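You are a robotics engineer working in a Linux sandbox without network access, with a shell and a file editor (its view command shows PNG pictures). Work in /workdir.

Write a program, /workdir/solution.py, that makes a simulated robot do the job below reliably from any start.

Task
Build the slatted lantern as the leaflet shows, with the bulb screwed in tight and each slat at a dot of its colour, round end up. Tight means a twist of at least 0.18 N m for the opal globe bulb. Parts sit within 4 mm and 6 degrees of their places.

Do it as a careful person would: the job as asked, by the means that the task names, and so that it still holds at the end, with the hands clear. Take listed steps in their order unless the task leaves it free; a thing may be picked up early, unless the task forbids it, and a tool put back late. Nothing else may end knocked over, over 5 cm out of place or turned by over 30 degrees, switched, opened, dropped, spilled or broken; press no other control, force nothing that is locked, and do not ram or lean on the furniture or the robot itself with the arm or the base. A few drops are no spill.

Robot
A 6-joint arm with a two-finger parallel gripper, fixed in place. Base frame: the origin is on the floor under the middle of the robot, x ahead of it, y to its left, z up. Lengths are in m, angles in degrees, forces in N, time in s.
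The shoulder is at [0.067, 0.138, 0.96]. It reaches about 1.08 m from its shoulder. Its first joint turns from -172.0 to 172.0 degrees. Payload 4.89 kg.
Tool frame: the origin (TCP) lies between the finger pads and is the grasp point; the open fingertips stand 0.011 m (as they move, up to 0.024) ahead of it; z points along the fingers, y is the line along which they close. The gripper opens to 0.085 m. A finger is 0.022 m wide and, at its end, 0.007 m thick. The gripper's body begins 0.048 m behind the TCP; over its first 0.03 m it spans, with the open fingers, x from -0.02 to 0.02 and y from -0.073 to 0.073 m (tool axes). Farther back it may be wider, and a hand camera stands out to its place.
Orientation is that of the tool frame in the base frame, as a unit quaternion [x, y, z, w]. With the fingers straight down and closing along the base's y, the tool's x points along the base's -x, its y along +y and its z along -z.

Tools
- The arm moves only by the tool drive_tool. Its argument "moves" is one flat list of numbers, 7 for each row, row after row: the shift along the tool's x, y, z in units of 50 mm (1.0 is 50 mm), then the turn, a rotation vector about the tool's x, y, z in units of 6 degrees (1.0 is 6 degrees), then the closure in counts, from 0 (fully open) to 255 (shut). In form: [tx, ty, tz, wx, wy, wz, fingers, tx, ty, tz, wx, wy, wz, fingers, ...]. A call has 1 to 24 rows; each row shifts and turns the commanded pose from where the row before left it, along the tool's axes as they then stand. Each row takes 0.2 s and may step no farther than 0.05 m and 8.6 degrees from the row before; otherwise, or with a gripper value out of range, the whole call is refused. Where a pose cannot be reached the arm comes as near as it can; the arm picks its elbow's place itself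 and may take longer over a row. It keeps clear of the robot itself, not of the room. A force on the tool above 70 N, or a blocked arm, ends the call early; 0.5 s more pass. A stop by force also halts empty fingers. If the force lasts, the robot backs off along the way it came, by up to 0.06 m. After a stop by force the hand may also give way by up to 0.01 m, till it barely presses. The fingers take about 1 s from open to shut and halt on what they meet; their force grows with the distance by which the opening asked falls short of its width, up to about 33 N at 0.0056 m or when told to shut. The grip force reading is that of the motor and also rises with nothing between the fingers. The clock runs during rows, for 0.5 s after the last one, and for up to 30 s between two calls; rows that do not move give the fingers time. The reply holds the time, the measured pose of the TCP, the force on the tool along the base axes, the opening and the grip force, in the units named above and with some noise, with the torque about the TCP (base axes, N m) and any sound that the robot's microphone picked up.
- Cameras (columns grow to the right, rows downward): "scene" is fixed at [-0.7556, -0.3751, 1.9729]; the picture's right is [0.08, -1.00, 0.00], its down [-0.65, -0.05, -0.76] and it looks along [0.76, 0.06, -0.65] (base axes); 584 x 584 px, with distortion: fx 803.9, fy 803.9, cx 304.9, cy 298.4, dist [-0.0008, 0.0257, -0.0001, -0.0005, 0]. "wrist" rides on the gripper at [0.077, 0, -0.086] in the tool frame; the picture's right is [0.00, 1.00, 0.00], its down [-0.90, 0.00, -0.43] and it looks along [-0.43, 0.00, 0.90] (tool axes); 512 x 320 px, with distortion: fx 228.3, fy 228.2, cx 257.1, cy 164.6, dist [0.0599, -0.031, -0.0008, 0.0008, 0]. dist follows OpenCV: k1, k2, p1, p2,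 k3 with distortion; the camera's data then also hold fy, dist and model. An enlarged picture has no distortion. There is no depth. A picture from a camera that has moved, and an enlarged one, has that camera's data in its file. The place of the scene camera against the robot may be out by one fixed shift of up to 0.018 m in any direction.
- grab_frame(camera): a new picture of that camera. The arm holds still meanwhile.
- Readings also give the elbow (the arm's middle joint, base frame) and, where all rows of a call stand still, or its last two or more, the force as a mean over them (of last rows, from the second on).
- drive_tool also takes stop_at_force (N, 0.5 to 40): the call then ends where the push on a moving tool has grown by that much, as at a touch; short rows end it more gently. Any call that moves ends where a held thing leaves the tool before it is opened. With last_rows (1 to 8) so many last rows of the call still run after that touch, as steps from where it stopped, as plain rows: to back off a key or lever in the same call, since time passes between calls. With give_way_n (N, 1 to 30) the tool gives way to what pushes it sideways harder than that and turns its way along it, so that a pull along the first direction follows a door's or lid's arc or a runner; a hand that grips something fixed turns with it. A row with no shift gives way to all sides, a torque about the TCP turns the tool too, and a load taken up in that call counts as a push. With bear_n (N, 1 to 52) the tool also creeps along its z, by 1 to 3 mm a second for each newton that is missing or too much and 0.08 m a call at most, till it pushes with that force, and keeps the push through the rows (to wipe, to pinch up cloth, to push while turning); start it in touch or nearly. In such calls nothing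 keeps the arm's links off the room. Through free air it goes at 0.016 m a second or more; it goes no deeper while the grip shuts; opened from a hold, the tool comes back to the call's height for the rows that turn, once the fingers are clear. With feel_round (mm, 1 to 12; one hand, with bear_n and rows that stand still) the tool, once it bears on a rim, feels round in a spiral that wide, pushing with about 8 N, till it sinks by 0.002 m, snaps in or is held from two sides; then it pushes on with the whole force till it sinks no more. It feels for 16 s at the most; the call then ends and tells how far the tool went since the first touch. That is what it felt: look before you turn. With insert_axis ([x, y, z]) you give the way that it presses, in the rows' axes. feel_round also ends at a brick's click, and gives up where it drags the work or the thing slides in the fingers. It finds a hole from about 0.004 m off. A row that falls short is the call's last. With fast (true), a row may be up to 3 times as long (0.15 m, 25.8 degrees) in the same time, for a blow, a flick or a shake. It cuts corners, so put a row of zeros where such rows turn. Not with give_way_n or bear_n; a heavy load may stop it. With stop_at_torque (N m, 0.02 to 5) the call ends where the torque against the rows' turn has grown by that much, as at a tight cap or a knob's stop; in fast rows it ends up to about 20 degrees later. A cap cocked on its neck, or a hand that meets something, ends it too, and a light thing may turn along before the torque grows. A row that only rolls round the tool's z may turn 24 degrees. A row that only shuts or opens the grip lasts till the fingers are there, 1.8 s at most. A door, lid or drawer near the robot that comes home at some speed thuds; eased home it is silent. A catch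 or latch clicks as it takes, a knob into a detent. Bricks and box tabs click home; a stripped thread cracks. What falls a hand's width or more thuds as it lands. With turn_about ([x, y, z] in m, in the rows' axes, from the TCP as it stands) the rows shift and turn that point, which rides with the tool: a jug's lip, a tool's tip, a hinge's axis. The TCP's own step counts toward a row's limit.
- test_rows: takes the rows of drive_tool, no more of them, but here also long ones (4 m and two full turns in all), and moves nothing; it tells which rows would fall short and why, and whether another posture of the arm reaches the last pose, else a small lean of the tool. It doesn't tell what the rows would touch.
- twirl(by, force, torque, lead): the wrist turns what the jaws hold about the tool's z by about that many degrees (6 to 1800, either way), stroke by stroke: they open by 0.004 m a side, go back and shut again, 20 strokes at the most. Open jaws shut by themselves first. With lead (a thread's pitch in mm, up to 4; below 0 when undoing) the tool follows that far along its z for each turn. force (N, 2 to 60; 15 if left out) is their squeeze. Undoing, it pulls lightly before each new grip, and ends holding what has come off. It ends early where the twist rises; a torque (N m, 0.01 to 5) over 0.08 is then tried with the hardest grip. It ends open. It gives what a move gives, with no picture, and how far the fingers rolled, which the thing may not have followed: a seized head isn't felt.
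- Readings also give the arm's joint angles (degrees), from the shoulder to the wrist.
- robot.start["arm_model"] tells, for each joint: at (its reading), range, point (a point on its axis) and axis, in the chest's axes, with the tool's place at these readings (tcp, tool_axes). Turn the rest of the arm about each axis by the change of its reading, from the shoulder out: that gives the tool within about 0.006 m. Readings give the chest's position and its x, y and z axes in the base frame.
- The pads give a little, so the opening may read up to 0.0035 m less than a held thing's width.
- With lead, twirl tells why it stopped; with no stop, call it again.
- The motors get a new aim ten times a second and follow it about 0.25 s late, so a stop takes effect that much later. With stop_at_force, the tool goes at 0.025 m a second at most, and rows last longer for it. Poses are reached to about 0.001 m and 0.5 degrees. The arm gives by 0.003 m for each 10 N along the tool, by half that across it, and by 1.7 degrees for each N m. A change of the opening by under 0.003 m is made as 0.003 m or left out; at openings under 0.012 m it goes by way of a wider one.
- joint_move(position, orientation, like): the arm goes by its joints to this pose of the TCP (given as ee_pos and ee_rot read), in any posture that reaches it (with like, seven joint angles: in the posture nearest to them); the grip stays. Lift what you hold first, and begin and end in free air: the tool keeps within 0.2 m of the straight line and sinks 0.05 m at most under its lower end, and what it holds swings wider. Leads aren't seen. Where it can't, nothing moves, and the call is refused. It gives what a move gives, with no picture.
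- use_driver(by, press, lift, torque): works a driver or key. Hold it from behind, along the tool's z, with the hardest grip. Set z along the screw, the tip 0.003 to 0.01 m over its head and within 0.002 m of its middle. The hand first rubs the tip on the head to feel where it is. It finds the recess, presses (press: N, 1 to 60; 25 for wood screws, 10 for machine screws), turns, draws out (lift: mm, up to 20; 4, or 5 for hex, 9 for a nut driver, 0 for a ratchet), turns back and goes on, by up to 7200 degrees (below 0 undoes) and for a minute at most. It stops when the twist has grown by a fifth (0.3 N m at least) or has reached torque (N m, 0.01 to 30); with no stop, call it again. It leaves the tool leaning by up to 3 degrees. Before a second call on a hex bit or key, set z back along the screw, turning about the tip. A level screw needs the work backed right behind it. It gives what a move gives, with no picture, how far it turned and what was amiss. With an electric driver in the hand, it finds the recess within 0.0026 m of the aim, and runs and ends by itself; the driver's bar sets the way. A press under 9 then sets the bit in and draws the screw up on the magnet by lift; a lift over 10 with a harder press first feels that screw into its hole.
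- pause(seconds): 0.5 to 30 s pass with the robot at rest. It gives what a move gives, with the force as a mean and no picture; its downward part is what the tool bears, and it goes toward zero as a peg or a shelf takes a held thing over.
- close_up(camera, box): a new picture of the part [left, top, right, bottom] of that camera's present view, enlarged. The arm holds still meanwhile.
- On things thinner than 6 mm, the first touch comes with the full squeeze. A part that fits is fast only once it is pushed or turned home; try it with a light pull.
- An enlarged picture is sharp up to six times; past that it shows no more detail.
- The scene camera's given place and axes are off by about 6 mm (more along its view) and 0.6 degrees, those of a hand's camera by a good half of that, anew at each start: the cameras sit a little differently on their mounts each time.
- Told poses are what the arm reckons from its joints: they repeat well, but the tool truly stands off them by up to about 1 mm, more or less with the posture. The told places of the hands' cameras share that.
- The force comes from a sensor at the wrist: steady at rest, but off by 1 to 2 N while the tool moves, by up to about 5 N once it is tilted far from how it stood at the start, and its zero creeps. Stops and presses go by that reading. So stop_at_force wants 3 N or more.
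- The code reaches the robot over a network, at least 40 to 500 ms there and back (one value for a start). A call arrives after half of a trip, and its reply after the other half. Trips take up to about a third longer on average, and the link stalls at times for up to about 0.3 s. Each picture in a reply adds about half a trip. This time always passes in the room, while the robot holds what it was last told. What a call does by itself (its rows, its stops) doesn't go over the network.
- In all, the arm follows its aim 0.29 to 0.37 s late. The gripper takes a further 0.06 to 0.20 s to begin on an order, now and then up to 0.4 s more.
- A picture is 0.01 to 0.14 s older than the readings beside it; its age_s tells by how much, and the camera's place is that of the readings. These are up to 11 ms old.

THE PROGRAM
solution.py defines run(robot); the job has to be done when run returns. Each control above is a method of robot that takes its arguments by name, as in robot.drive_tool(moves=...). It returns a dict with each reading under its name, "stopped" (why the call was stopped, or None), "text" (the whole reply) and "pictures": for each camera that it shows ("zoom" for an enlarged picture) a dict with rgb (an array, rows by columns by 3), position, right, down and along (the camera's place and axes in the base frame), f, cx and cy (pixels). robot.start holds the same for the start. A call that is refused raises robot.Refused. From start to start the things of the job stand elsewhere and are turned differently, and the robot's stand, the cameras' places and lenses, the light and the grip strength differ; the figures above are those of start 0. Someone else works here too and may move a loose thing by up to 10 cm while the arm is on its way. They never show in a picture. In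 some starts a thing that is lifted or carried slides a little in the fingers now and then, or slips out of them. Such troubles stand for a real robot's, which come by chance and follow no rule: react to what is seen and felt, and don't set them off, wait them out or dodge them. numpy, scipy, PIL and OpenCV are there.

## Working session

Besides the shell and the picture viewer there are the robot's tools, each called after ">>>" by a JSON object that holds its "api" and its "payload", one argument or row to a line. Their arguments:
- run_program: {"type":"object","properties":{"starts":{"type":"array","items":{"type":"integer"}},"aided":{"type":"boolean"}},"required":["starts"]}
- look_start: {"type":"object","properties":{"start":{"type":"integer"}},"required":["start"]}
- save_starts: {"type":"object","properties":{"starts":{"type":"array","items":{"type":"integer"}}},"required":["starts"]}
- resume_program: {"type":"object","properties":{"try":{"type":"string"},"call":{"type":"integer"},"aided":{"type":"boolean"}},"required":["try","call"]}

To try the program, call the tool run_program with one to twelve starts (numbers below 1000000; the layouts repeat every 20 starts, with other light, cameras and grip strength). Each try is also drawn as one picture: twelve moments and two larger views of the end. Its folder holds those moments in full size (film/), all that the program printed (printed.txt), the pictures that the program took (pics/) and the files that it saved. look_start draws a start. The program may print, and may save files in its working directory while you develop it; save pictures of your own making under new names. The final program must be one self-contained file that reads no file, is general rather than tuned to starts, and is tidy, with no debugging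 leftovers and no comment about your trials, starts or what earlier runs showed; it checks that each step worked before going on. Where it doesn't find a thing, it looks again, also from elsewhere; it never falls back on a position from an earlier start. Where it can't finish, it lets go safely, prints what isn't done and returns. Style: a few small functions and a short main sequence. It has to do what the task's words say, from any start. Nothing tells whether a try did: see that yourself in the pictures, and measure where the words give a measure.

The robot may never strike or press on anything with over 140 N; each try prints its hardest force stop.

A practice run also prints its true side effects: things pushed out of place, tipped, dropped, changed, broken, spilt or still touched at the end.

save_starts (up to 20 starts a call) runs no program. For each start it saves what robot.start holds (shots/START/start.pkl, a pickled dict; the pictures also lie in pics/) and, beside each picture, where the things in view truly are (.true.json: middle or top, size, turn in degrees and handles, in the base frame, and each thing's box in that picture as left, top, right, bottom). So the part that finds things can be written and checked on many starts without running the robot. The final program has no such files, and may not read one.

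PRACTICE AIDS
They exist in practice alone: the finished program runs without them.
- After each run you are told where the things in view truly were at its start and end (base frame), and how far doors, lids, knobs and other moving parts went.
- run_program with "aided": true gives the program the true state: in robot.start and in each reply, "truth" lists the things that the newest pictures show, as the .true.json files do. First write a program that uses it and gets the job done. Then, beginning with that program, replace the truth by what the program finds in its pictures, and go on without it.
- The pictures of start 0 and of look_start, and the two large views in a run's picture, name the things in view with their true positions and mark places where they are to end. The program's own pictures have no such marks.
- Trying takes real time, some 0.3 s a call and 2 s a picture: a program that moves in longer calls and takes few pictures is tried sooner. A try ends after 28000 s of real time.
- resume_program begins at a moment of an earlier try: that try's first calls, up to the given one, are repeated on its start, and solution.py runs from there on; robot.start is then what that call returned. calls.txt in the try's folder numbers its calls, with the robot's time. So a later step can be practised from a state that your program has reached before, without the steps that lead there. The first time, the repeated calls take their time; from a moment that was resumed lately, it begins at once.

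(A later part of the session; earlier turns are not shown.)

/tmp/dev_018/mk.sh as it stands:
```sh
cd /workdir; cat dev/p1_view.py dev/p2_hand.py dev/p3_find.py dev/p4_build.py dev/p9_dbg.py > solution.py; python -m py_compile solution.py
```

View /tmp/m.png

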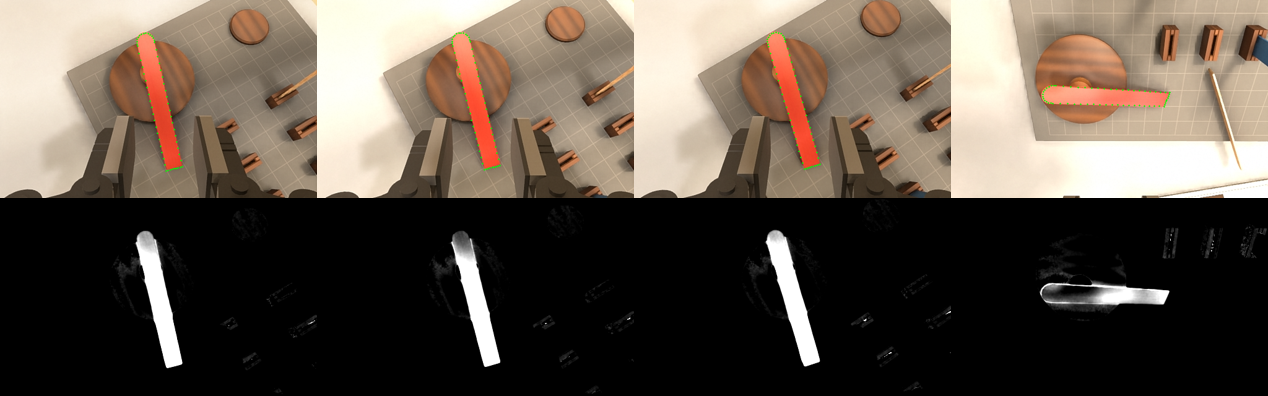

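```bash
cd /workdir/dev; wc -l *.py *.sh; cat mk.sh; cat p1_view.py p2_hand.py
```

```text
   67 base.py
   57 cal0.py
    9 mont.py
  178 p1_view.py
  212 p2_hand.py
  149 p3_find.py
  201 p3b_fallen.py
  319 p4_build.py
   55 p9_dbg.py
    9 pics.py
   18 replay.py
   35 tl.py
   25 x_pinch.py
   29 x_round.py
    2 ev.sh
    1 mk.sh
 1366 total
cd /workdir; cat dev/p1_view.py dev/p2_hand.py dev/p3_find.py $(ls dev/p3b_*.py 2>/dev/null) dev/p4_build.py $2 dev/p9_dbg.py | sed "s/DROP_RATE/${1:-0}/" > solution.py; python -m py_compile solution.py
"""Builds the slatted lantern: bulb, diffuser tube, red, plain and blue slats, lid."""
from collections import namedtuple
from itertools import product

import cv2
import numpy as np
from scipy import ndimage
from scipy.optimize import least_squares, minimize
from scipy.sparse.csgraph import dijkstra
from scipy.spatial.transform import Rotation

# The kit's measures in metres; heights count from the board.
DECK, DOT_RING, DOT_R, SLOT_RING, SLOT_DEPTH = 0.028, 0.050, 0.0036, 0.042, 0.022
SLAT_L, SLAT_W, SLAT_T, HOLDER_TOP, KNOB_R, KNOB_TOP = 0.150, 0.018, 0.002, 0.022, 0.012, 0.046
SLAT_REACH, TIP_HEIGHT, THREAD_DEPTH, THREAD_PITCH, BULB_TWIST = 0.140, 0.050, 0.004, 2.8, 0.25
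GRIP_DEPTH, PROP_LENGTH = 0.005, 0.095
BOARD_AHEAD, BOARD_HALF = -0.010, np.array([0.150, 0.370])
COLOURS = ("red", "plain", "blue")

# A round part is found by a rim of this radius, at one height when it stands ready and at another when fitted.
# Its tint falls from the band's inner radius to the outer one. It is gripped this far over the rim.
Round = namedtuple("Round", "name radius ready fitted tint band grip width squeeze")
BULB = Round("bulb", 0.018, 0.047, 0.091, (0, 0, 1), (0.014, 0.024), 0.005, 0.0337, 0.0283)
TUBE = Round("tube", 0.026, 0.100, 0.126, (0, 0, -1), (0.0225, 0.027), -0.009, 0.0563, 0.0517)
LID = Round("lid", 0.0495, 0.017, 0.159, (1, 0, 0), (0.045, 0.055), 0.0315, 0.0238, 0.0)

# The hand: widest opening, reach of the shut fingertips, and the camera in tool axes.
OPEN, FINGERTIP = 0.085, 0.0235
LENS = np.array([0.077, 0.0, -0.087])
LENS_AXES = np.array([[0.0, 1.0, 0.0], [-0.9025, 0.0, -0.4307], [-0.4307, 0.0, 0.9025]])
UP = np.array([0.0, 0.0, 1.0])

# The wrist's three joints: how far each lies from the one before, counted from the TCP, and their half size.
WRIST_BACK, WRIST_IN, WRIST_RIGHT, WRIST_R = 0.242, 0.100, 0.130, 0.060

# The shut hand's half thickness and half width along its z, and how much of the opening adds to that width.
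HAND_Z, HAND_X, HAND_Y, HAND_SPREAD = np.array([
    (-0.300, 0.050, 0.050, 0.0), (-0.140, 0.058, 0.042, 0.0), (-0.095, 0.058, 0.045, 0.0), (-0.070, 0.030, 0.063, 0.15),
    (-0.025, 0.020, 0.031, 0.5), (0.000, 0.012, 0.016, 0.5), (0.015, 0.011, 0.012, 0.5), (FINGERTIP, 0.011, 0.008, 0.5)]).T


class Trouble(Exception):
    """A step could not be done."""


# ---------------------------------------------------------------- geometry and pictures

def heading(angle):
    """Level unit vector(s) at these angles in radians."""
    angle = np.asarray(angle, float)
    return np.stack([np.cos(angle), np.sin(angle), np.zeros_like(angle)], -1)


def downward(yaw, pitch=0.0, roll=0.0):
    """Fingers down, with the camera looking towards yaw."""
    return Rotation.from_euler("ZYX", [yaw, np.pi + pitch, roll])


def nearest_turn(angle, wanted, period):
    """The angle, give or take whole periods, that lies nearest to the wanted one."""
    return wanted + (angle - wanted + period / 2) % period - period / 2


def level_grid(middle, half, step):
    """Points of a level square round the middle, as rows (y) by columns (x)."""
    x, y = np.meshgrid(*[np.arange(-half, half + step / 2, step)] * 2)
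    return np.stack([x, y, np.zeros_like(x)], -1) + middle


class View:
    """A picture with its camera; mount is the camera's offset and turn from its told pose."""

    def __init__(self, picture, mount=np.zeros(6), grey=np.zeros(3)):
        self.picture, self.grey = picture, grey
        self.rgb = picture["rgb"].astype(np.float32)
        self.told = Rotation.from_matrix(np.array([picture[k] for k in ("right", "down", "along")]).T)
        self.focal = np.array([picture["f"], picture.get("fy", picture["f"])])
        self.centre = np.array([picture["cx"], picture["cy"]])
        self.dist = np.array(picture.get("dist", np.zeros(5)), float)
        self.remount(mount)

    def remount(self, mount):
        self.place = self.picture["position"] + self.told.apply(mount[:3])
        self.axes = (self.told * Rotation.from_rotvec(mount[3:6])).as_matrix()
        return self

    def project(self, points):
        local = (points - self.place) @ self.axes
        x, y = np.moveaxis(np.clip(local[..., :2] / np.maximum(local[..., 2:], 1e-3), -1.6, 1.6), -1, 0)
        k1, k2, p1, p2, k3 = self.dist
        r2 = x * x + y * y
        k = 1 + r2 * (k1 + r2 * (k2 + r2 * k3))
        bent = [x * k + 2 * p1 * x * y + p2 * (r2 + 2 * x * x), y * k + p1 * (r2 + 2 * y * y) + 2 * p2 * x * y]
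        return np.stack(bent, -1) * self.focal + self.centre

    def sample(self, points, image=None, border=0.0):
        """Values of the picture, or of a map of it, at a two-dimensional array of points."""
        uv = self.project(points).astype(np.float32)
        return cv2.remap(self.rgb if image is None else image, uv[..., 0], uv[..., 1], cv2.INTER_LINEAR,
                         borderValue=(border,) * 3)

    def on_level(self, point, z):
        """Where the line of sight through the point meets this height."""
        return self.place + (point - self.place) * (z - self.place[2]) / (point[2] - self.place[2])

    def tints(self):
        """Maps of redness, yellowness and lightness, taken from those of grey."""
        log = np.log(cv2.GaussianBlur(self.rgb, (0, 0), 0.6) + 8)
        return np.dstack([log[..., 0] - log[..., 1], log[..., 1] - log[..., 2], log[..., 2]]) - np.float32(self.grey)

    def shows(self, points, margin=2):
        uv = self.project(points)
        return ((uv > margin) & (uv < np.array(self.rgb.shape[1::-1]) - 1 - margin)).all(-1)

    def unhidden(self, points):
        """Which points lie in the hand camera's picture and clear of the fingers."""
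        local = (points - self.place) @ self.axes
        return self.shows(points) & (local[..., 1] < 0.18 * local[..., 2])


def fit_circle(view, centre, radius, reach, normal=UP, image=None, rays=36):
    """Fits the sharpest round edge, or the steepest fall of a map, near a circle: centre, radius, misfit."""
    turn = Rotation.align_vectors([normal], [UP])[0]
    flat = heading(np.arange(rays) * 2 * np.pi / rays)
    spokes, rows = turn.apply(flat), np.arange(rays)
    radii = radius + np.linspace(-reach, reach, 41)
    for _ in range(3):
        profile = view.sample(centre + spokes[:, None] * radii[:, None], image)
        slope = -ndimage.gaussian_filter1d(profile, 2, axis=1, order=1, mode="nearest")
        slope = np.linalg.norm(slope, axis=2) if image is None else slope
        k = slope[:, 1:-1].argmax(1) + 1
        before, peak, after = slope[rows, k - 1], slope[rows, k], slope[rows, k + 1]
        between = np.clip((before - after) / (2 * (before - 2 * peak + after) - 1e-9), -1, 1)
        found = radii[k] + between * reach / 20
        fit = least_squares(lambda p: (flat[:, :2] @ p[:2] + p[2] - found) / reach, [0, 0, radius],
                            loss="cauchy", f_scale=0.05, x_scale=reach)
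        centre = centre + turn.apply([fit.x[0], fit.x[1], 0])
    return centre, fit.x[2], np.median(np.abs(fit.fun)) * reach


# ---------------------------------------------------------------- the foot

def ring_points(centre, angle, radius=DOT_RING):
    return centre + radius * heading(angle + np.arange(12) * np.pi / 6)


def ring_match(view, middle, half, step):
    """The best match of twelve light dots on brown wood in a level square: score, centre, angle."""
    grid = level_grid(middle, half + 0.06, step)
    log = cv2.GaussianBlur(np.log(view.sample(grid, border=128.0) + 12), (0, 0), 0.0013 / step)
    around = np.zeros((2 * int(0.01 / step) + 1,) * 2, np.uint8)
    cv2.circle(around, (len(around) // 2,) * 2, int(round(0.0075 / step)), 1)
    dot = np.clip((log[..., 2] - cv2.dilate(log[..., 2], around)) / 0.2, 0, 1)
    brown = np.clip(cv2.filter2D(log[..., 0] - log[..., 1], -1, around / around.sum()) / 0.25, 0, 1)
    dot = cv2.GaussianBlur(cv2.dilate(dot * brown, np.ones((2 * int(0.002 / step) + 1,) * 2)), (0, 0), 0.0015 / step)
    edge = int(0.056 / step)
    size = len(dot) - 2 * edge
    best = (-np.inf,)
    for angle in np.radians(np.arange(0, 30, 2.0)):
        shifts = np.rint(ring_points(0, angle)[:, :2] / step).astype(int) + edge
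        score = sum(dot[y:y + size, x:x + size] for x, y in shifts) / 12
        row, column = np.unravel_index(score.argmax(), score.shape)
        if score[row, column] > best[0]:
            best = score[row, column], grid[row + edge, column + edge], angle
    return best


def search_ring(view, middle, half, heights, step):
    """Tries the heights along the line of sight through the middle."""
    return max((ring_match(view, view.on_level(middle, z), half, step) for z in heights), key=lambda match: match[0])


def measure_dots(view, centre, angle):
    """Pixels of the twelve dots near their expected places, and which of them were seen well."""
    expected = ring_points(centre, angle)
    fits = [fit_circle(view, dot, DOT_R, 0.002) for dot in expected]
    good = np.array([misfit < 0.00018 and abs(radius - DOT_R) < 0.0004 for _, radius, misfit in fits])
    return view.project(np.array([fit[0] for fit in fits])), good & view.shows(expected, 8)


# ---------------------------------------------------------------- the hand

class Hand:
    """The arm, its gripper and its camera. It keeps count of the commanded pose."""

    def __init__(self, robot):
        self.robot, self.reading = robot, robot.start
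        self.aim, self.aim_turn = self.place, self.turn
        self.opening = OPEN
        self.mount, self.grey = np.zeros(6), np.zeros(3)

    place = property(lambda self: np.array(self.reading["ee_pos"], float))
    turn = property(lambda self: Rotation.from_quat(self.reading["ee_rot"]))
    width = property(lambda self: self.reading["gripper_width"])
    force = property(lambda self: np.array(self.reading["contact_force"], float))

    def take_reading(self, reading, stopped):
        """The arm rests within a small step of its command; a stop moves the command to the arm."""
        self.reading = reading
        if stopped:
            self.aim = self.place
            if "row's line" not in stopped:
                self.aim_turn = self.turn
        self.aim = self.place + np.clip(self.aim - self.place, -0.0009, 0.0009)
        lag = np.clip((self.aim_turn * self.turn.inv()).as_rotvec(), -0.0065, 0.0065)
        self.aim_turn = Rotation.from_rotvec(lag) * self.turn

    def drive(self, rows, **options):
        """Runs rows of shift and turn; returns why they were stopped, or None."""
        closure = float(np.clip(255 * (1 - self.opening / OPEN), 0, 255))
        for first in range(0, len(rows), 24):
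            moves = [float(x) for row in rows[first:first + 24] for x in (*row, closure)]
            reading = self.robot.drive_tool(moves=moves, **options)
            stopped = reading["stopped"] or ("out of reach" if "out of reach" in reading["text"] else None)
            if stopped:
                break
        self.take_reading(reading, stopped)
        return stopped

    def plan(self, places, turn, step, sweep):
        """Rows for straight lines through the places. The turn is made on the longest, never past the wrist's stop."""
        angles = np.array([(r * downward(0).inv()).as_euler("ZYX") for r in (self.aim_turn, turn)])
        angles[:, 0] = nearest_turn(angles[:, 0], np.radians(self.reading["joint angles"][0]), 2 * np.pi)
        legs = np.diff([self.aim, *places], axis=0)
        lengths = np.linalg.norm(legs, axis=1)
        rows, now, before = [], angles[0], self.aim_turn
        for k, leg in enumerate(legs):
            swing = (angles[1] - angles[0]) * (k == lengths.argmax())
            count = int(max(1, np.ceil(lengths[k] / step), np.ceil(np.abs(swing).sum() / np.radians(sweep))))
            for _ in range(count):
                now = now + swing / count
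                after = Rotation.from_euler("ZYX", now) * downward(0)
                rows.append([*before.inv().apply(leg / count) / 0.05, *(before.inv() * after).as_rotvec(degrees=True) / 6])
                before = after
        return rows

    def reaches(self, *places, turn):
        moves = [float(x) for row in self.plan(places, turn, 0.25, 30) for x in (*row, 0)]
        return "every row is in reach" in self.robot.test_rows(moves=moves)["text"]

    def move(self, *places, turn=None, step=0.04, rest=2, **options):
        """Moves through the places; returns why it stopped, or None."""
        turn = self.aim_turn if turn is None else turn
        rows = self.plan(places, turn, step, 8)
        self.aim, self.aim_turn = np.array(places[-1], float), turn
        return self.drive(rows + [[0] * 6] * rest, **options)

    def go(self, *places, **options):
        """A move through free air, which has to arrive."""
        stopped = self.move(*places, **options)
        if not stopped and np.linalg.norm(self.place - places[-1]) > 0.002:
            stopped = self.move(places[-1], **options)
        if stopped or np.linalg.norm(self.place - places[-1]) > 0.004:
            raise Trouble(f"the hand did not arrive ({stopped})")

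    def feel(self, place, force, step=0.002):
        """Creeps towards a place; tells whether it touched something on the way."""
        before = self.force
        return bool(self.move(place, step=step, stop_at_force=force)) or np.linalg.norm(self.force - before) > force

    def at_height(self, z):
        return np.array([*self.aim[:2], z])

    def travel(self, place, turn, height, **options):
        """Up to the height, across, and down to the place."""
        height = max(height, place[2])
        corners = [self.at_height(height)] if self.aim[2] < height - 0.002 else []
        self.go(*corners, np.array([*place[:2], height]), turn=turn, rest=1 if height > place[2] else 3, **options)
        if height > place[2]:
            self.go(place, rest=3, **options)

    def grip(self, opening):
        self.opening = opening
        self.drive([[0] * 6])
        return self.width

    def look(self, point=None, zoom=1):
        """A picture from the hand, enlarged round a point if one is given."""
        if point is None:
            return View(self.robot.grab_frame(camera="wrist")["pictures"]["wrist"], self.mount, self.grey)
        whole = dict(self.robot.start["pictures"]["wrist"], position=self.place + self.turn.apply(LENS))
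        whole.update(zip(("right", "down", "along"), self.turn.apply(LENS_AXES)))
        size = np.array(whole["rgb"].shape[1::-1])
        half = size / zoom / 2
        middle = np.clip(View(whole, self.mount).project(point), half, size - half)
        box = [float(x) for x in (*(middle - half), *(middle + half))]
        return View(self.robot.close_up(camera="wrist", box=box)["pictures"]["zoom"], self.mount, self.grey)


# ---------------------------------------------------------------- finding the foot

class Foot:
    """The middle of the foot's deck, the angle of its first dot and the colours of all dots."""

    def __init__(self, centre, angle):
        self.centre, self.angle = centre, angle
        self.colours, self.facing = None, np.arctan2(centre[1], centre[0])

    board = property(lambda self: self.centre[2] - DECK)

    def point(self, ahead=0.0, left=0.0, height=0.0):
        """A point by its place from the foot and its height over the board."""
        return (self.centre + ahead * heading(self.facing) + left * heading(self.facing + np.pi / 2)
                + (height - DECK) * UP)

    def angle_of(self, slot):
        return self.angle + slot * np.pi / 6

    def slot(self, slot, radius=SLOT_RING):
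        """The middle of a slot's mouth, or a point on the same spoke."""
        return self.centre + radius * heading(self.angle_of(slot))


def spot_foot(hand):
    """A rough place of the foot: from the scene camera, else from the hand's camera sweeping round."""
    for _ in range(2):
        view = View(hand.robot.grab_frame(camera="scene")["pictures"]["scene"])
        middle = view.on_level(view.place + view.axes[:, 2], 0.8)
        score, centre, angle = search_ring(view, middle, 0.5, np.arange(0.6, 1.0, 0.03), 0.002)
        if score > 0.4:
            yield Foot(centre, angle)
        for yaw in np.radians([-40, 0, 40, 0, -40, -80]):
            hand.move(0.5 * heading(yaw) + 1.2 * UP, turn=downward(yaw))
            middle = 0.6 * heading(yaw) + 0.8 * UP
            score, centre, angle = search_ring(hand.look(), middle, 0.35, np.arange(0.6, 1.0, 0.015), 0.002)
            if score > 0.4:
                yield Foot(centre, angle)


def sight_dots(hand, foot, zoom, slack, depth=0.0):
    """Looks at the ring of dots from where the hand is; returns the view, pixels and their quality."""
    view = hand.look(foot.centre, zoom)
    heights = foot.centre[2] + np.arange(-depth, depth + 1e-6, 0.005)
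    score, centre, angle = search_ring(view, foot.centre, slack, heights, 0.001)
    pixels, good = measure_dots(view, centre, nearest_turn(angle, foot.angle, np.pi / 6))
    if score < 0.3 or good.sum() < 6:
        raise Trouble("the foot's dots are not to be seen")
    return view, pixels, good


def adjust(hand, foot, sights, with_mount):
    """Fits the foot's pose, and if asked the camera's mount, to the dots that were sighted."""
    def misfit(p):
        mount = p[4:] if with_mount else hand.mount
        return np.concatenate([(view.remount(mount).project(ring_points(p[:3], p[3])) - pixels)[good].ravel()
                               for view, pixels, good in sights] + [p[4:] / 0.02])

    guess = np.r_[foot.centre, foot.angle, hand.mount if with_mount else []]
    fit = least_squares(misfit, guess, loss="soft_l1", f_scale=0.5, x_scale=0.001)
    if np.median(np.abs(fit.fun)) > 1.0:
        raise Trouble("the views of the foot do not agree")
    foot.centre, foot.angle = fit.x[:3], fit.x[3]
    if with_mount:
        hand.mount = fit.x[4:]


def read_dots(foot, sights):
    """The four bluest dots are blue, the four reddest red, the others plain."""
    patches = ring_points(foot.centre, foot.angle)[:, None] + 0.0015 * heading(np.arange(6))
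    log = np.median([np.log(view.sample(patches).mean(1) + 5) for view, _, _ in sights], axis=0)
    colours = np.array(["plain"] * 12)
    colours[np.argsort(log[:, 0] - log[:, 1])[-4:]] = "red"
    colours[np.argsort(log[:, 2] - log[:, 0])[-4:]] = "blue"
    return list(colours)


def measure_foot(hand, foot):
    """Measures the foot, and with it the hand camera, from several sides."""
    hand.travel(foot.point(height=0.34), downward(foot.facing), foot.board + 0.34)
    adjust(hand, foot, [sight_dots(hand, foot, 2, 0.07, 0.08)], False)
    hand.grey = hand.grey + np.median(hand.look().tints()[:200], axis=(0, 1))
    sights = []
    for yaw, pitch, roll, aside in ((-1.6, 0, 0, 0), (0, 0, 0, 0.14), (0, 0, 0.35, 0), (0, -0.3, 0, 0),
                                    (0, 0, -0.35, 0), (0, 0, 0, -0.14), (1.6, 0, 0, 0)):
        turn = downward(foot.facing + yaw, pitch, roll)
        hand.move(foot.centre - turn.apply([0, aside, 0.2]), turn=turn, rest=4)
        sights.append(sight_dots(hand, foot, 2.6, 0.015, 0.01))
    adjust(hand, foot, sights, True)
    foot.colours = read_dots(foot, sights)
    foot.facing = nearest_turn(foot.angle_of(foot.colours.index("red")), foot.facing, np.pi / 2)


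def find_foot(hand):
    for foot in spot_foot(hand):
        try:
            measure_foot(hand, foot)
            return foot
        except Trouble as trouble:
            print("looking for the foot again:", trouble)
    raise Trouble("the lantern's foot was not found")
```

```bash
cd /workdir/dev; cat p3_find.py
```

```text
# ---------------------------------------------------------------- finding the loose parts

def slat_colours(view):
    """How much each pixel looks like a red, a plain and a blue slat."""
    red, yellow, _ = np.moveaxis(view.tints(), -1, 0)
    hue = np.degrees(np.arctan2(yellow, red))
    off = np.abs((hue[..., None] - np.array([10, 68, -140]) + 180) % 360 - 180)
    strength = (np.hypot(red, yellow)[..., None] - np.array([0.3, 0.12, 0.12])) / np.array([0.25, 0.12, 0.12])
    return (np.clip((np.array([28, 28, 60]) - off) / 8, 0, 1) * np.clip(strength, 0, 1)).astype(np.float32)


def survey(hand, foot, ahead=-0.065):
    """Pictures from along the whole board."""
    lefts = np.array([0.32, 0.18, 0.04, -0.04, -0.18, -0.32])
    views, hand.opening = [], OPEN
    for left in lefts if (hand.place - foot.centre) @ heading(foot.facing + np.pi / 2) > 0 else -lefts:
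        hand.move(foot.point(ahead, left, 0.3), turn=downward(foot.facing), rest=3)
        views.append(hand.look())
    return views


def spot_round(views, part, places, step):
    """How well the part's rim stands out at each of the places of a level grid, in all the views."""
    edge, size = int(0.06 / step), len(places)
    grid = level_grid(places.mean((0, 1)), (size - 1) * step / 2 + edge * step, step)
    total, count = 0, 0
    for view in views:
        flat = view.sample(grid, view.tints() @ np.float32(part.tint))
        seen = view.shows(places, 15)
        for spoke in heading(np.arange(16) * np.pi / 8)[:, :2]:
            (x, y), (u, v) = np.rint(np.outer(part.band, spoke) / step).astype(int) + edge
            total += seen * np.clip((flat[y:y + size, x:x + size] - flat[v:v + size, u:u + size]) / 0.2, -1, 1) / 16
        count += seen
    return cv2.GaussianBlur(total / np.maximum(count, min(2, len(views))), (0, 0), 0.0015 / step)


def locate_round(views, foot, part):
    """The likeliest place of a round part's rim, as it stands beside the foot."""
    places = level_grid(foot.point(height=part.ready), 0.45, 0.0015)
    apart = np.linalg.norm((places - foot.centre)[..., :2], axis=-1) > 0.09
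    return places.reshape(-1, 3)[(spot_round(views, part, places, 0.0015) * apart).argmax()]


def measure_round(hand, part, near, slack=0.03):
    """A close look at a round part: the middle of its rim and the rim's radius, or None if it is not there."""
    view = hand.look(near, np.clip(0.55 * np.linalg.norm(near - hand.place - hand.turn.apply(LENS)) / (part.radius + slack), 1, 6))
    places = level_grid(near, slack, 0.001)
    score = spot_round([view], part, places, 0.001)
    centre = places.reshape(-1, 3)[score.argmax()]
    normal = view.place - centre if part is BULB else UP
    centre, radius, misfit = fit_circle(view, centre, part.radius, 0.004, normal, view.tints() @ np.float32(part.tint))
    dbg("round", part.name, score.max(), view.on_level(centre, near[2]) * 1e3, radius * 1e3, misfit * 1e3)
    if score.max() > 0.5 and misfit < 0.0005 and abs(radius / part.radius - 1) < 0.1:
        return view.on_level(centre, near[2])


def spot_slats(views, foot):
    """Likely tops of standing slats as (colour, top), the likeliest first."""
    grid = level_grid(foot.point(height=SLAT_L), 0.42, 0.002)
    total, count = 0, 0
    for view in views:
        colours = slat_colours(view)
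        wide = cv2.dilate(colours, np.ones((3, 3)))
        seen = view.shows(grid, 8)[..., None]
        below = np.mean([view.sample(grid - depth * UP, wide) for depth in (0.003, 0.012, 0.024)], axis=0)
        total += seen * np.log(0.15 + below * (1 - 0.8 * view.sample(grid + 0.01 * UP, colours)))
        count += seen
    apart = np.linalg.norm((grid - foot.centre)[..., :2], axis=-1, keepdims=True) > 0.07
    score = cv2.GaussianBlur(np.exp(total / np.maximum(count, 1)) * (count >= 3) * apart, (0, 0), 1.0)
    peaks = np.argwhere((score > 0.6) & (score == ndimage.maximum_filter(score, (15, 15, 1))))
    return [(COLOURS[kind], grid[row, column]) for row, column, kind in sorted(peaks, key=lambda p: -score[tuple(p)])]


def slat_outline(top, yaw, grow):
    """Points along the upper edges and the round end of a standing slat, for each outward shift in grow."""
    radius = SLAT_W / 2 + grow[:, None]
    arc, drop = np.linspace(0, np.pi, 15), np.linspace(0.05, 0.004, 12)
    across = radius * np.r_[np.ones(12), np.cos(arc), -np.ones(12)]
    up = radius * np.r_[np.zeros(12), np.sin(arc), np.zeros(12)] - np.r_[drop, np.zeros(15), drop[::-1]] - SLAT_W / 2
    return top + across[..., None] * heading(yaw) + up[..., None] * UP


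def measure_slat(hand, foot, colour, top):
    """Fits the outline of a standing slat seen from both sides: its top and yaw, or None if it is not there."""
    views = []
    for left in (0.06, -0.06):
        hand.go(top + 0.05 * UP + left * heading(foot.facing + np.pi / 2), turn=downward(foot.facing), rest=3)
        views.append(hand.look(top - 0.02 * UP, 3.5))
    maps = [slat_colours(view)[..., COLOURS.index(colour)].copy() for view in views]

    def contrast(p, band):
        points = slat_outline(top + p[:3] / 1e3, foot.facing + p[3] / 20, SLAT_T / 2 + band * np.linspace(-1, 1, 6))
        values = np.mean([view.sample(points, image) for view, image in zip(views, maps)], axis=(0, 2))
        return values[3:].mean() - values[:3].mean()

    p = min((np.array([x, y, 0.0, 0.0]) for x in range(-8, 9, 2) for y in range(-8, 9, 2)), key=lambda p: contrast(p, 0.004))
    for band in (0.0025, 0.001):
        p = minimize(contrast, p, (band,), "Nelder-Mead", options=dict(initial_simplex=p + 500 * band * np.eye(5, 4))).x
    dbg("slat", colour, top * 1e3 + p[:3], np.degrees(foot.facing + p[3] / 20), 0.0, -contrast(p, 0.002))
    if -contrast(p, 0.002) > 0.6 and abs(p[2]) < 6:
        return top + p[:3] / 1e3, foot.facing + p[3] / 20


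def see_tip(hand, reach):
    """The middle of the held slat's lower end in tool axes, if that end lies at this reach."""
    ahead, aside = hand.turn.apply(np.eye(3)[:2])
    corner = hand.place + hand.turn.apply([SLAT_W / 2, 0, reach])
    view = hand.look(corner, 6)
    along, across = np.arange(-0.027, 0.027, 0.0002), np.arange(-0.009, 0.009, 0.0001)
    tints = view.sample(corner + along[:, None, None] * ahead + across[:, None] * aside, view.tints()) * [1, 1, 0.5]
    root = ndimage.uniform_filter1d(tints[:25].mean(0), 8, axis=0)
    ridge = np.min([np.linalg.norm(root - np.roll(root, side, 0), axis=1) for side in (-24, 24)] + [np.hypot(*root.T[:2])], 0)
    column = ndimage.gaussian_filter1d(ridge, 4).argmax()
    alike = ndimage.uniform_filter(np.exp(-((tints - root[column]) ** 2).sum(-1) / (0.08 + ridge[column] / 4) ** 2), (3, 6))
    end = np.cumsum(alike[:, max(column - 10, 0):column + 11].max(1) - 0.5).argmax()
    if ridge[column] < 0.12 or not 20 < end < len(along) - 5:
        raise Trouble("the slat's lower end is not to be seen")
    weight = np.clip(alike[end - 15:end - 4].mean(0) - 0.2, 0, 0.3) * (np.abs(across - across[column]) < 0.0025)
    dbg("tip", reach * 1e3, along[end] * 1e3, weight @ across / weight.sum() * 1e3, ridge[column])
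    return np.array([along[end], weight @ across / weight.sum(), reach])


def see_reach(hand, reach):
    """How far the held slat reaches now: a slide in the fingers shifts its end in the picture."""
    slide = see_tip(hand, reach)[0] * (reach - LENS[2]) / (LENS[0] - SLAT_W / 2)
    return min(reach + slide * 1.3, SLAT_L + FINGERTIP) if slide > 0.003 else reach


def look_inside(hand, foot):
    """Brings the camera right over the lantern."""
    turn = downward(foot.facing, 0.25)
    hand.travel(foot.point(height=0.31) - turn.apply(LENS), turn, foot.board + 0.2)


def standing_slots(hand, foot):
    """Tells for each slot whether a slat of its dot's colour stands in it."""
    look_inside(hand, foot)
    view = hand.look(foot.point(height=SLAT_L), 1.6)
    colours = slat_colours(view)
    shares = []
    for slot, colour in enumerate(foot.colours):
        heights = np.linspace(0.11, 0.13, 5) + DECK - SLOT_DEPTH
        face = (foot.slot(slot) + (heights[:, None, None] - DECK) * UP
                + np.linspace(-0.005, 0.005, 5)[:, None] * heading(foot.angle_of(slot) + np.pi / 2))
        shares.append(view.sample(face, colours)[..., COLOURS.index(colour)].mean())
    dbg("standing", np.array(shares))
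    return np.array(shares) > 0.6
```

```bash
cd /workdir/dev; cat p3b_fallen.py
```

```text
# ---------------------------------------------------------------- finding a fallen slat
# A slat's pose is its middle and a turn whose x runs across it, y out of its face and z to its round end.

def lying(way):
    """The turn of a slat that lies or leans face up with its round end this way."""
    return Rotation.from_euler("ZX", [np.arctan2(way[1], way[0]) + np.pi / 2, np.arctan2(np.hypot(*way[:2]), way[2])])


def slat_rim(grow):
    """Points round a slat's outline in its own axes, for each outward shift in grow."""
    radius, half = SLAT_W / 2 + grow[:, None], SLAT_L / 2 + grow[:, None]
    arc, side, end = np.linspace(0, np.pi, 13), np.linspace(-1, 0.85, 20), np.linspace(-1, 1, 9)
    x = radius * np.r_[np.ones(20), -np.ones(20), np.cos(arc), end]
    z = half * np.r_[side, side, np.ones(13), -np.ones(9)] - radius * np.r_[np.zeros(40), 1 - np.sin(arc), np.zeros(9)]
    return np.stack([x, np.zeros_like(x), z], -1)


def fallen_map(view, colour, known):
    """How much each pixel looks like a slat of this colour, leaving out the known bodies. Plain wood may glare."""
    def opened(image, angle):
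        return cv2.morphologyEx(image, cv2.MORPH_OPEN, np.ones((int(view.focal[0] * angle) | 1,) * 2))

    image = slat_colours(view)[..., COLOURS.index(colour)].copy()
    if colour == "plain":
        glare = opened(np.clip((view.rgb[..., :2] - np.float32([225, 200])).min(-1) / 20, 0, 1), 0.012)
        image = np.maximum(image, glare)
        image -= opened(image, 0.12)
    for corners in known:
        cv2.fillConvexPoly(image, cv2.convexHull(view.project(corners).astype(np.int32)), 0.0)
    return image


def spot_fallen(views, maps, foot):
    """Rough poses of streaks of a slat's length that the maps agree on."""
    step, corner = 0.005, np.array([-0.25, -0.45, -0.015])
    axes = np.array([heading(foot.facing), heading(foot.facing + np.pi / 2), UP])
    cells = np.moveaxis(np.mgrid[:100, :180, :34], 0, -1)
    points = (foot.point() + (corner + cells * step) @ axes).reshape(100, -1, 3)
    seen = [view.unhidden(points) for view in views]
    total = sum(shown * view.sample(points, image) for view, image, shown in zip(views, maps, seen))
    volume = (total / (sum(seen) + 3)).reshape(cells.shape[:3])
    volume -= ndimage.uniform_filter(volume, (13, 13, 1))
    likely = cells[volume > 0.25]
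    ends = likely[np.random.default_rng(0).integers(len(likely), size=(2, 100000))] if len(likely) else np.zeros((2, 0, 3))
    span = np.linalg.norm(ends[1] - ends[0], axis=1) * step
    ends = ends[:, (span > 0.05) & (span < SLAT_L)]
    middles, ways = ends.mean(0), (ends[1] - ends[0]) / np.linalg.norm(ends[1] - ends[0], axis=1, keepdims=True)
    lines = middles[:, None] + ways[:, None] * np.linspace(-0.5, 0.5, 25)[:, None] * SLAT_L / step
    scores = ndimage.map_coordinates(volume, np.moveaxis(lines, -1, 0), order=1).mean(1)
    scores[lines[..., 2].min(1) * step > 0.07] = 0
    for _ in range(6):
        if scores.max(initial=0) < 0.15:
            return
        best = scores.argmax()
        dbg("streak", scores[best])
        yield foot.point() + (corner + middles[best] * step) @ axes, lying(ways[best] @ axes)
        scores[np.linalg.norm(np.cross(middles - middles[best], ways[best]), axis=1) < 0.02 / step] = 0


def fit_fallen(views, maps, middle, turn, bands):
    """Fits a slat's outline to the steps in the maps, either end first: how well it fits, its middle and its turn."""
    def posed(p):
        return middle + turn.apply(p[:3] / 1e3), lying(turn.apply([p[3] / 70, p[4] / 70, 1]))

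    def contrast(p, band):
        place, rotation = posed(p)
        points = place + slat_rim(SLAT_T / 4 + band * np.linspace(-1, 1, 6)) @ rotation.as_matrix().T
        values = np.array([view.sample(points, image) for view, image in zip(views, maps)])
        steps = (values[:, :3] - values[:, 3:]).mean(1)
        steps = np.tanh(np.linalg.norm(steps, axis=-1) / 0.3) if steps.ndim == 3 else steps
        return -(steps * seen).sum() / max(seen.sum(), 150)

    for band in bands:
        seen = np.array([view.unhidden(middle + turn.apply(slat_rim(np.zeros(1))[0])) for view in views])
        fits = []
        for turn in (turn, lying(-turn.apply(UP))):
            fit = minimize(contrast, np.zeros(5), (band,), "Nelder-Mead",
                           options=dict(initial_simplex=1000 * band * np.eye(6, 5), xatol=0.05, fatol=0.001))
            fits.append((-fit.fun, *posed(fit.x)))
        dbg("fit", band * 1e3, fits[0][0], fits[1][0])
        score, middle, turn = max(fits, key=lambda fit: fit[0])
    return score, middle, turn


def match_fallen(views, maps, middle, turn, bands):
    """Fits a slat first by its colour, then by its edges: the product of both scores, its middle and its turn."""
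    likeness, middle, turn = fit_fallen(views, maps, middle, turn, bands[:-1])
    sharpness, middle, turn = fit_fallen(views, [view.tints() for view in views], middle, turn, bands[-1:])
    return likeness * sharpness, middle, turn


def measure_fallen(hand, foot, stock, colour, middle, turn):
    """A close look at a fallen slat from four sides: its middle and turn, or None if it is not there."""
    views = []
    for ahead, left in ((0.05, 0.0), (-0.04, 0.11), (-0.04, -0.11), (-0.13, 0.0)):
        slant = downward(foot.facing, 0.22 + np.arctan2(ahead, foot.board + 0.32 - middle[2]))
        camera = middle * (1 - UP) + foot.point(ahead, left, 0.32) - foot.centre * (1 - UP)
        hand.move(camera - slant.apply(LENS), turn=slant, rest=3)
        views.append(hand.look(middle, 2))
    maps = [fallen_map(view, colour, stock.bodies(colour)) for view in views]
    score, middle, turn = match_fallen(views, maps, middle, turn, (0.008, 0.004, 0.002))
    dbg("fallen", colour, score, middle * 1e3, "tilt", np.degrees(np.arccos(turn.apply(UP)[2])), "way", np.degrees(np.arctan2(*turn.apply(UP)[1::-1])),
        "true", [(t["centre"], t["tilt"]) for t in hand.robot.truth if t["name"] == colour + " slat" and t["tilt"] > 2])
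    if score > 0.18:
        return middle, turn


def find_fallen(hand, foot, stock, colour):
    """Searches the table for a fallen slat of this colour: its middle and turn."""
    views = stock.views + survey(hand, foot, 0.06)
    maps = [fallen_map(view, colour, stock.bodies(colour)) for view in views]
    fits = [match_fallen(views, maps, *rough, (0.008, 0.004, 0.003)) for rough in spot_fallen(views, maps, foot)]
    for _, middle, turn in sorted(fits, key=lambda fit: -fit[0])[:3]:
        pose = measure_fallen(hand, foot, stock, colour, middle, turn)
        if pose:
            return pose
    raise Trouble(f"a {colour} slat is nowhere to be seen")


# ---------------------------------------------------------------- what stands where

def patch(middle, yaw, length, width, height):
    """Points on the top of a block, or of a cylinder of that length as its radius if it has no width."""
    x, y = np.meshgrid(*[np.linspace(-half, half, int(half / 0.0015) + 2) for half in (length, width or length)])
    points = middle + x[..., None] * heading(yaw) + y[..., None] * heading(yaw + np.pi / 2) + height * UP
    return points.reshape(-1, 3) if width else points[np.hypot(x, y) < length + 0.001]


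class Stock:
    """The slats that stand in the holders and in the lantern, and whatever else is on the board."""

    def __init__(self, hand, foot, stands):
        self.foot, self.stands, self.holders = foot, stands, []
        self.filled = np.zeros(12, bool)
        self.review(hand)

    def review(self, hand):
        """Looks afresh. Once the holders are known, only a slat right over one of them counts as standing."""
        self.views = survey(hand, self.foot)
        self.lid = locate_round(self.views, self.foot, LID) * (1 - UP) + self.foot.board * UP
        spotted = [(colour, top) for colour, top in spot_slats(self.views, self.foot)
                   if min((np.linalg.norm(top - SLAT_L * UP - holder) for holder in self.holders), default=0) < 0.011]
        self.slats = {colour: [top for seen, top in spotted if seen == colour][:len(self.empty(colour))] for colour in COLOURS}
        self.holders = self.holders or [top - SLAT_L * UP for top in self.tops()]
        dbg("stock", {colour: len(tops) for colour, tops in self.slats.items()})

    def empty(self, colour):
        return [slot for slot in range(12) if self.foot.colours[slot] == colour and not self.filled[slot]]

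    def tops(self):
        return [top for tops in self.slats.values() for top in tops]

    def on_board(self, point):
        offset = Rotation.from_euler("z", -self.foot.facing).apply(point - self.foot.point(BOARD_AHEAD))
        return (abs(offset[:2]) < BOARD_HALF - 0.01).all()

    def standing(self, colour):
        """Top and yaw of every standing slat of this colour."""
        foot = self.foot
        return [(top, foot.facing) for top in self.slats[colour]] + [
            (foot.slot(slot) + (SLAT_L - SLOT_DEPTH) * UP, foot.angle_of(slot) + np.pi / 2)
            for slot in np.flatnonzero(self.filled) if foot.colours[slot] == colour]

    def bodies(self, colour):
        """Corners of the standing things that have this colour."""
        bodies = [np.vstack([patch(top, yaw, 0.011, 0.003, height) for height in (0.002, HOLDER_TOP - SLAT_L)])
                  for top, yaw in self.standing(colour)]
        tube = np.vstack([ring_points(self.foot.point(height=height), 0, 0.03) for height in (DECK, TUBE.fitted)])
        return bodies + [tube] * (colour == "plain")

    def clutter(self):
        """Points on all that the hand has to keep clear of, with a sloping wall for the leaflet behind the board."""
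        foot, ground = self.foot, self.foot.point()
        points = [patch(ground, foot.facing, 0.059, 0.059, 0.011), patch(ground, 0, 0.056, 0, DECK),
                  patch(ground, foot.facing, 0.068, 0.022, 0.011), patch(ground, foot.facing, 0.022, 0.068, 0.011),
                  patch(ground, 0, 0.028, 0, TUBE.fitted),
                  patch(self.lid, 0, LID.radius, 0, LID.ready + 0.003), patch(self.lid, 0, KNOB_R, 0, KNOB_TOP)]
        points += [patch(holder, foot.facing, 0.013, 0.006, HOLDER_TOP) for holder in self.holders]
        points += [patch(stand * (1 - UP), 0, 0.024, 0, foot.board + HOLDER_TOP) for stand in self.stands]
        points += [patch(top, yaw, SLAT_W / 2, SLAT_T / 2, -depth)
                   for colour in COLOURS for top, yaw in self.standing(colour) for depth in np.arange(0, 0.13, 0.004)]
        points += [patch(foot.point(0.145 + height / 2, 0.06), foot.facing, 0.0, 0.26, height) for height in np.arange(0, 0.25, 0.01)]
        return np.vstack(points)

    def free_path(self, start, goal):
        """The shortest level way for a hanging slat that keeps clear of the standing slats and the lantern."""
        posts = [(top, 0.028) for top in self.tops()] + [(self.foot.centre, 0.068)]
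        nodes = np.vstack([start, goal] + [ring_points(post, 0, 1.1 * radius) for post, radius in posts]) * (1 - UP)
        legs = nodes[None] - nodes[:, None]
        cost = np.linalg.norm(legs, axis=-1) + 0.003
        for post, radius in posts:
            towards = (post * (1 - UP) - nodes)[:, None]
            share = np.clip((towards * legs).sum(-1) / ((legs ** 2).sum(-1) + 1e-12), 0, 1)
            cost += 100 * np.clip(radius - np.linalg.norm(towards - share[..., None] * legs, axis=-1), 0, None)
        following = dijkstra(cost, indices=1, return_predecessors=True)[1]
        path = [following[0]]
        while path[-1] != 1:
            path.append(following[path[-1]])
        return nodes[path] + start[2] * UP
```

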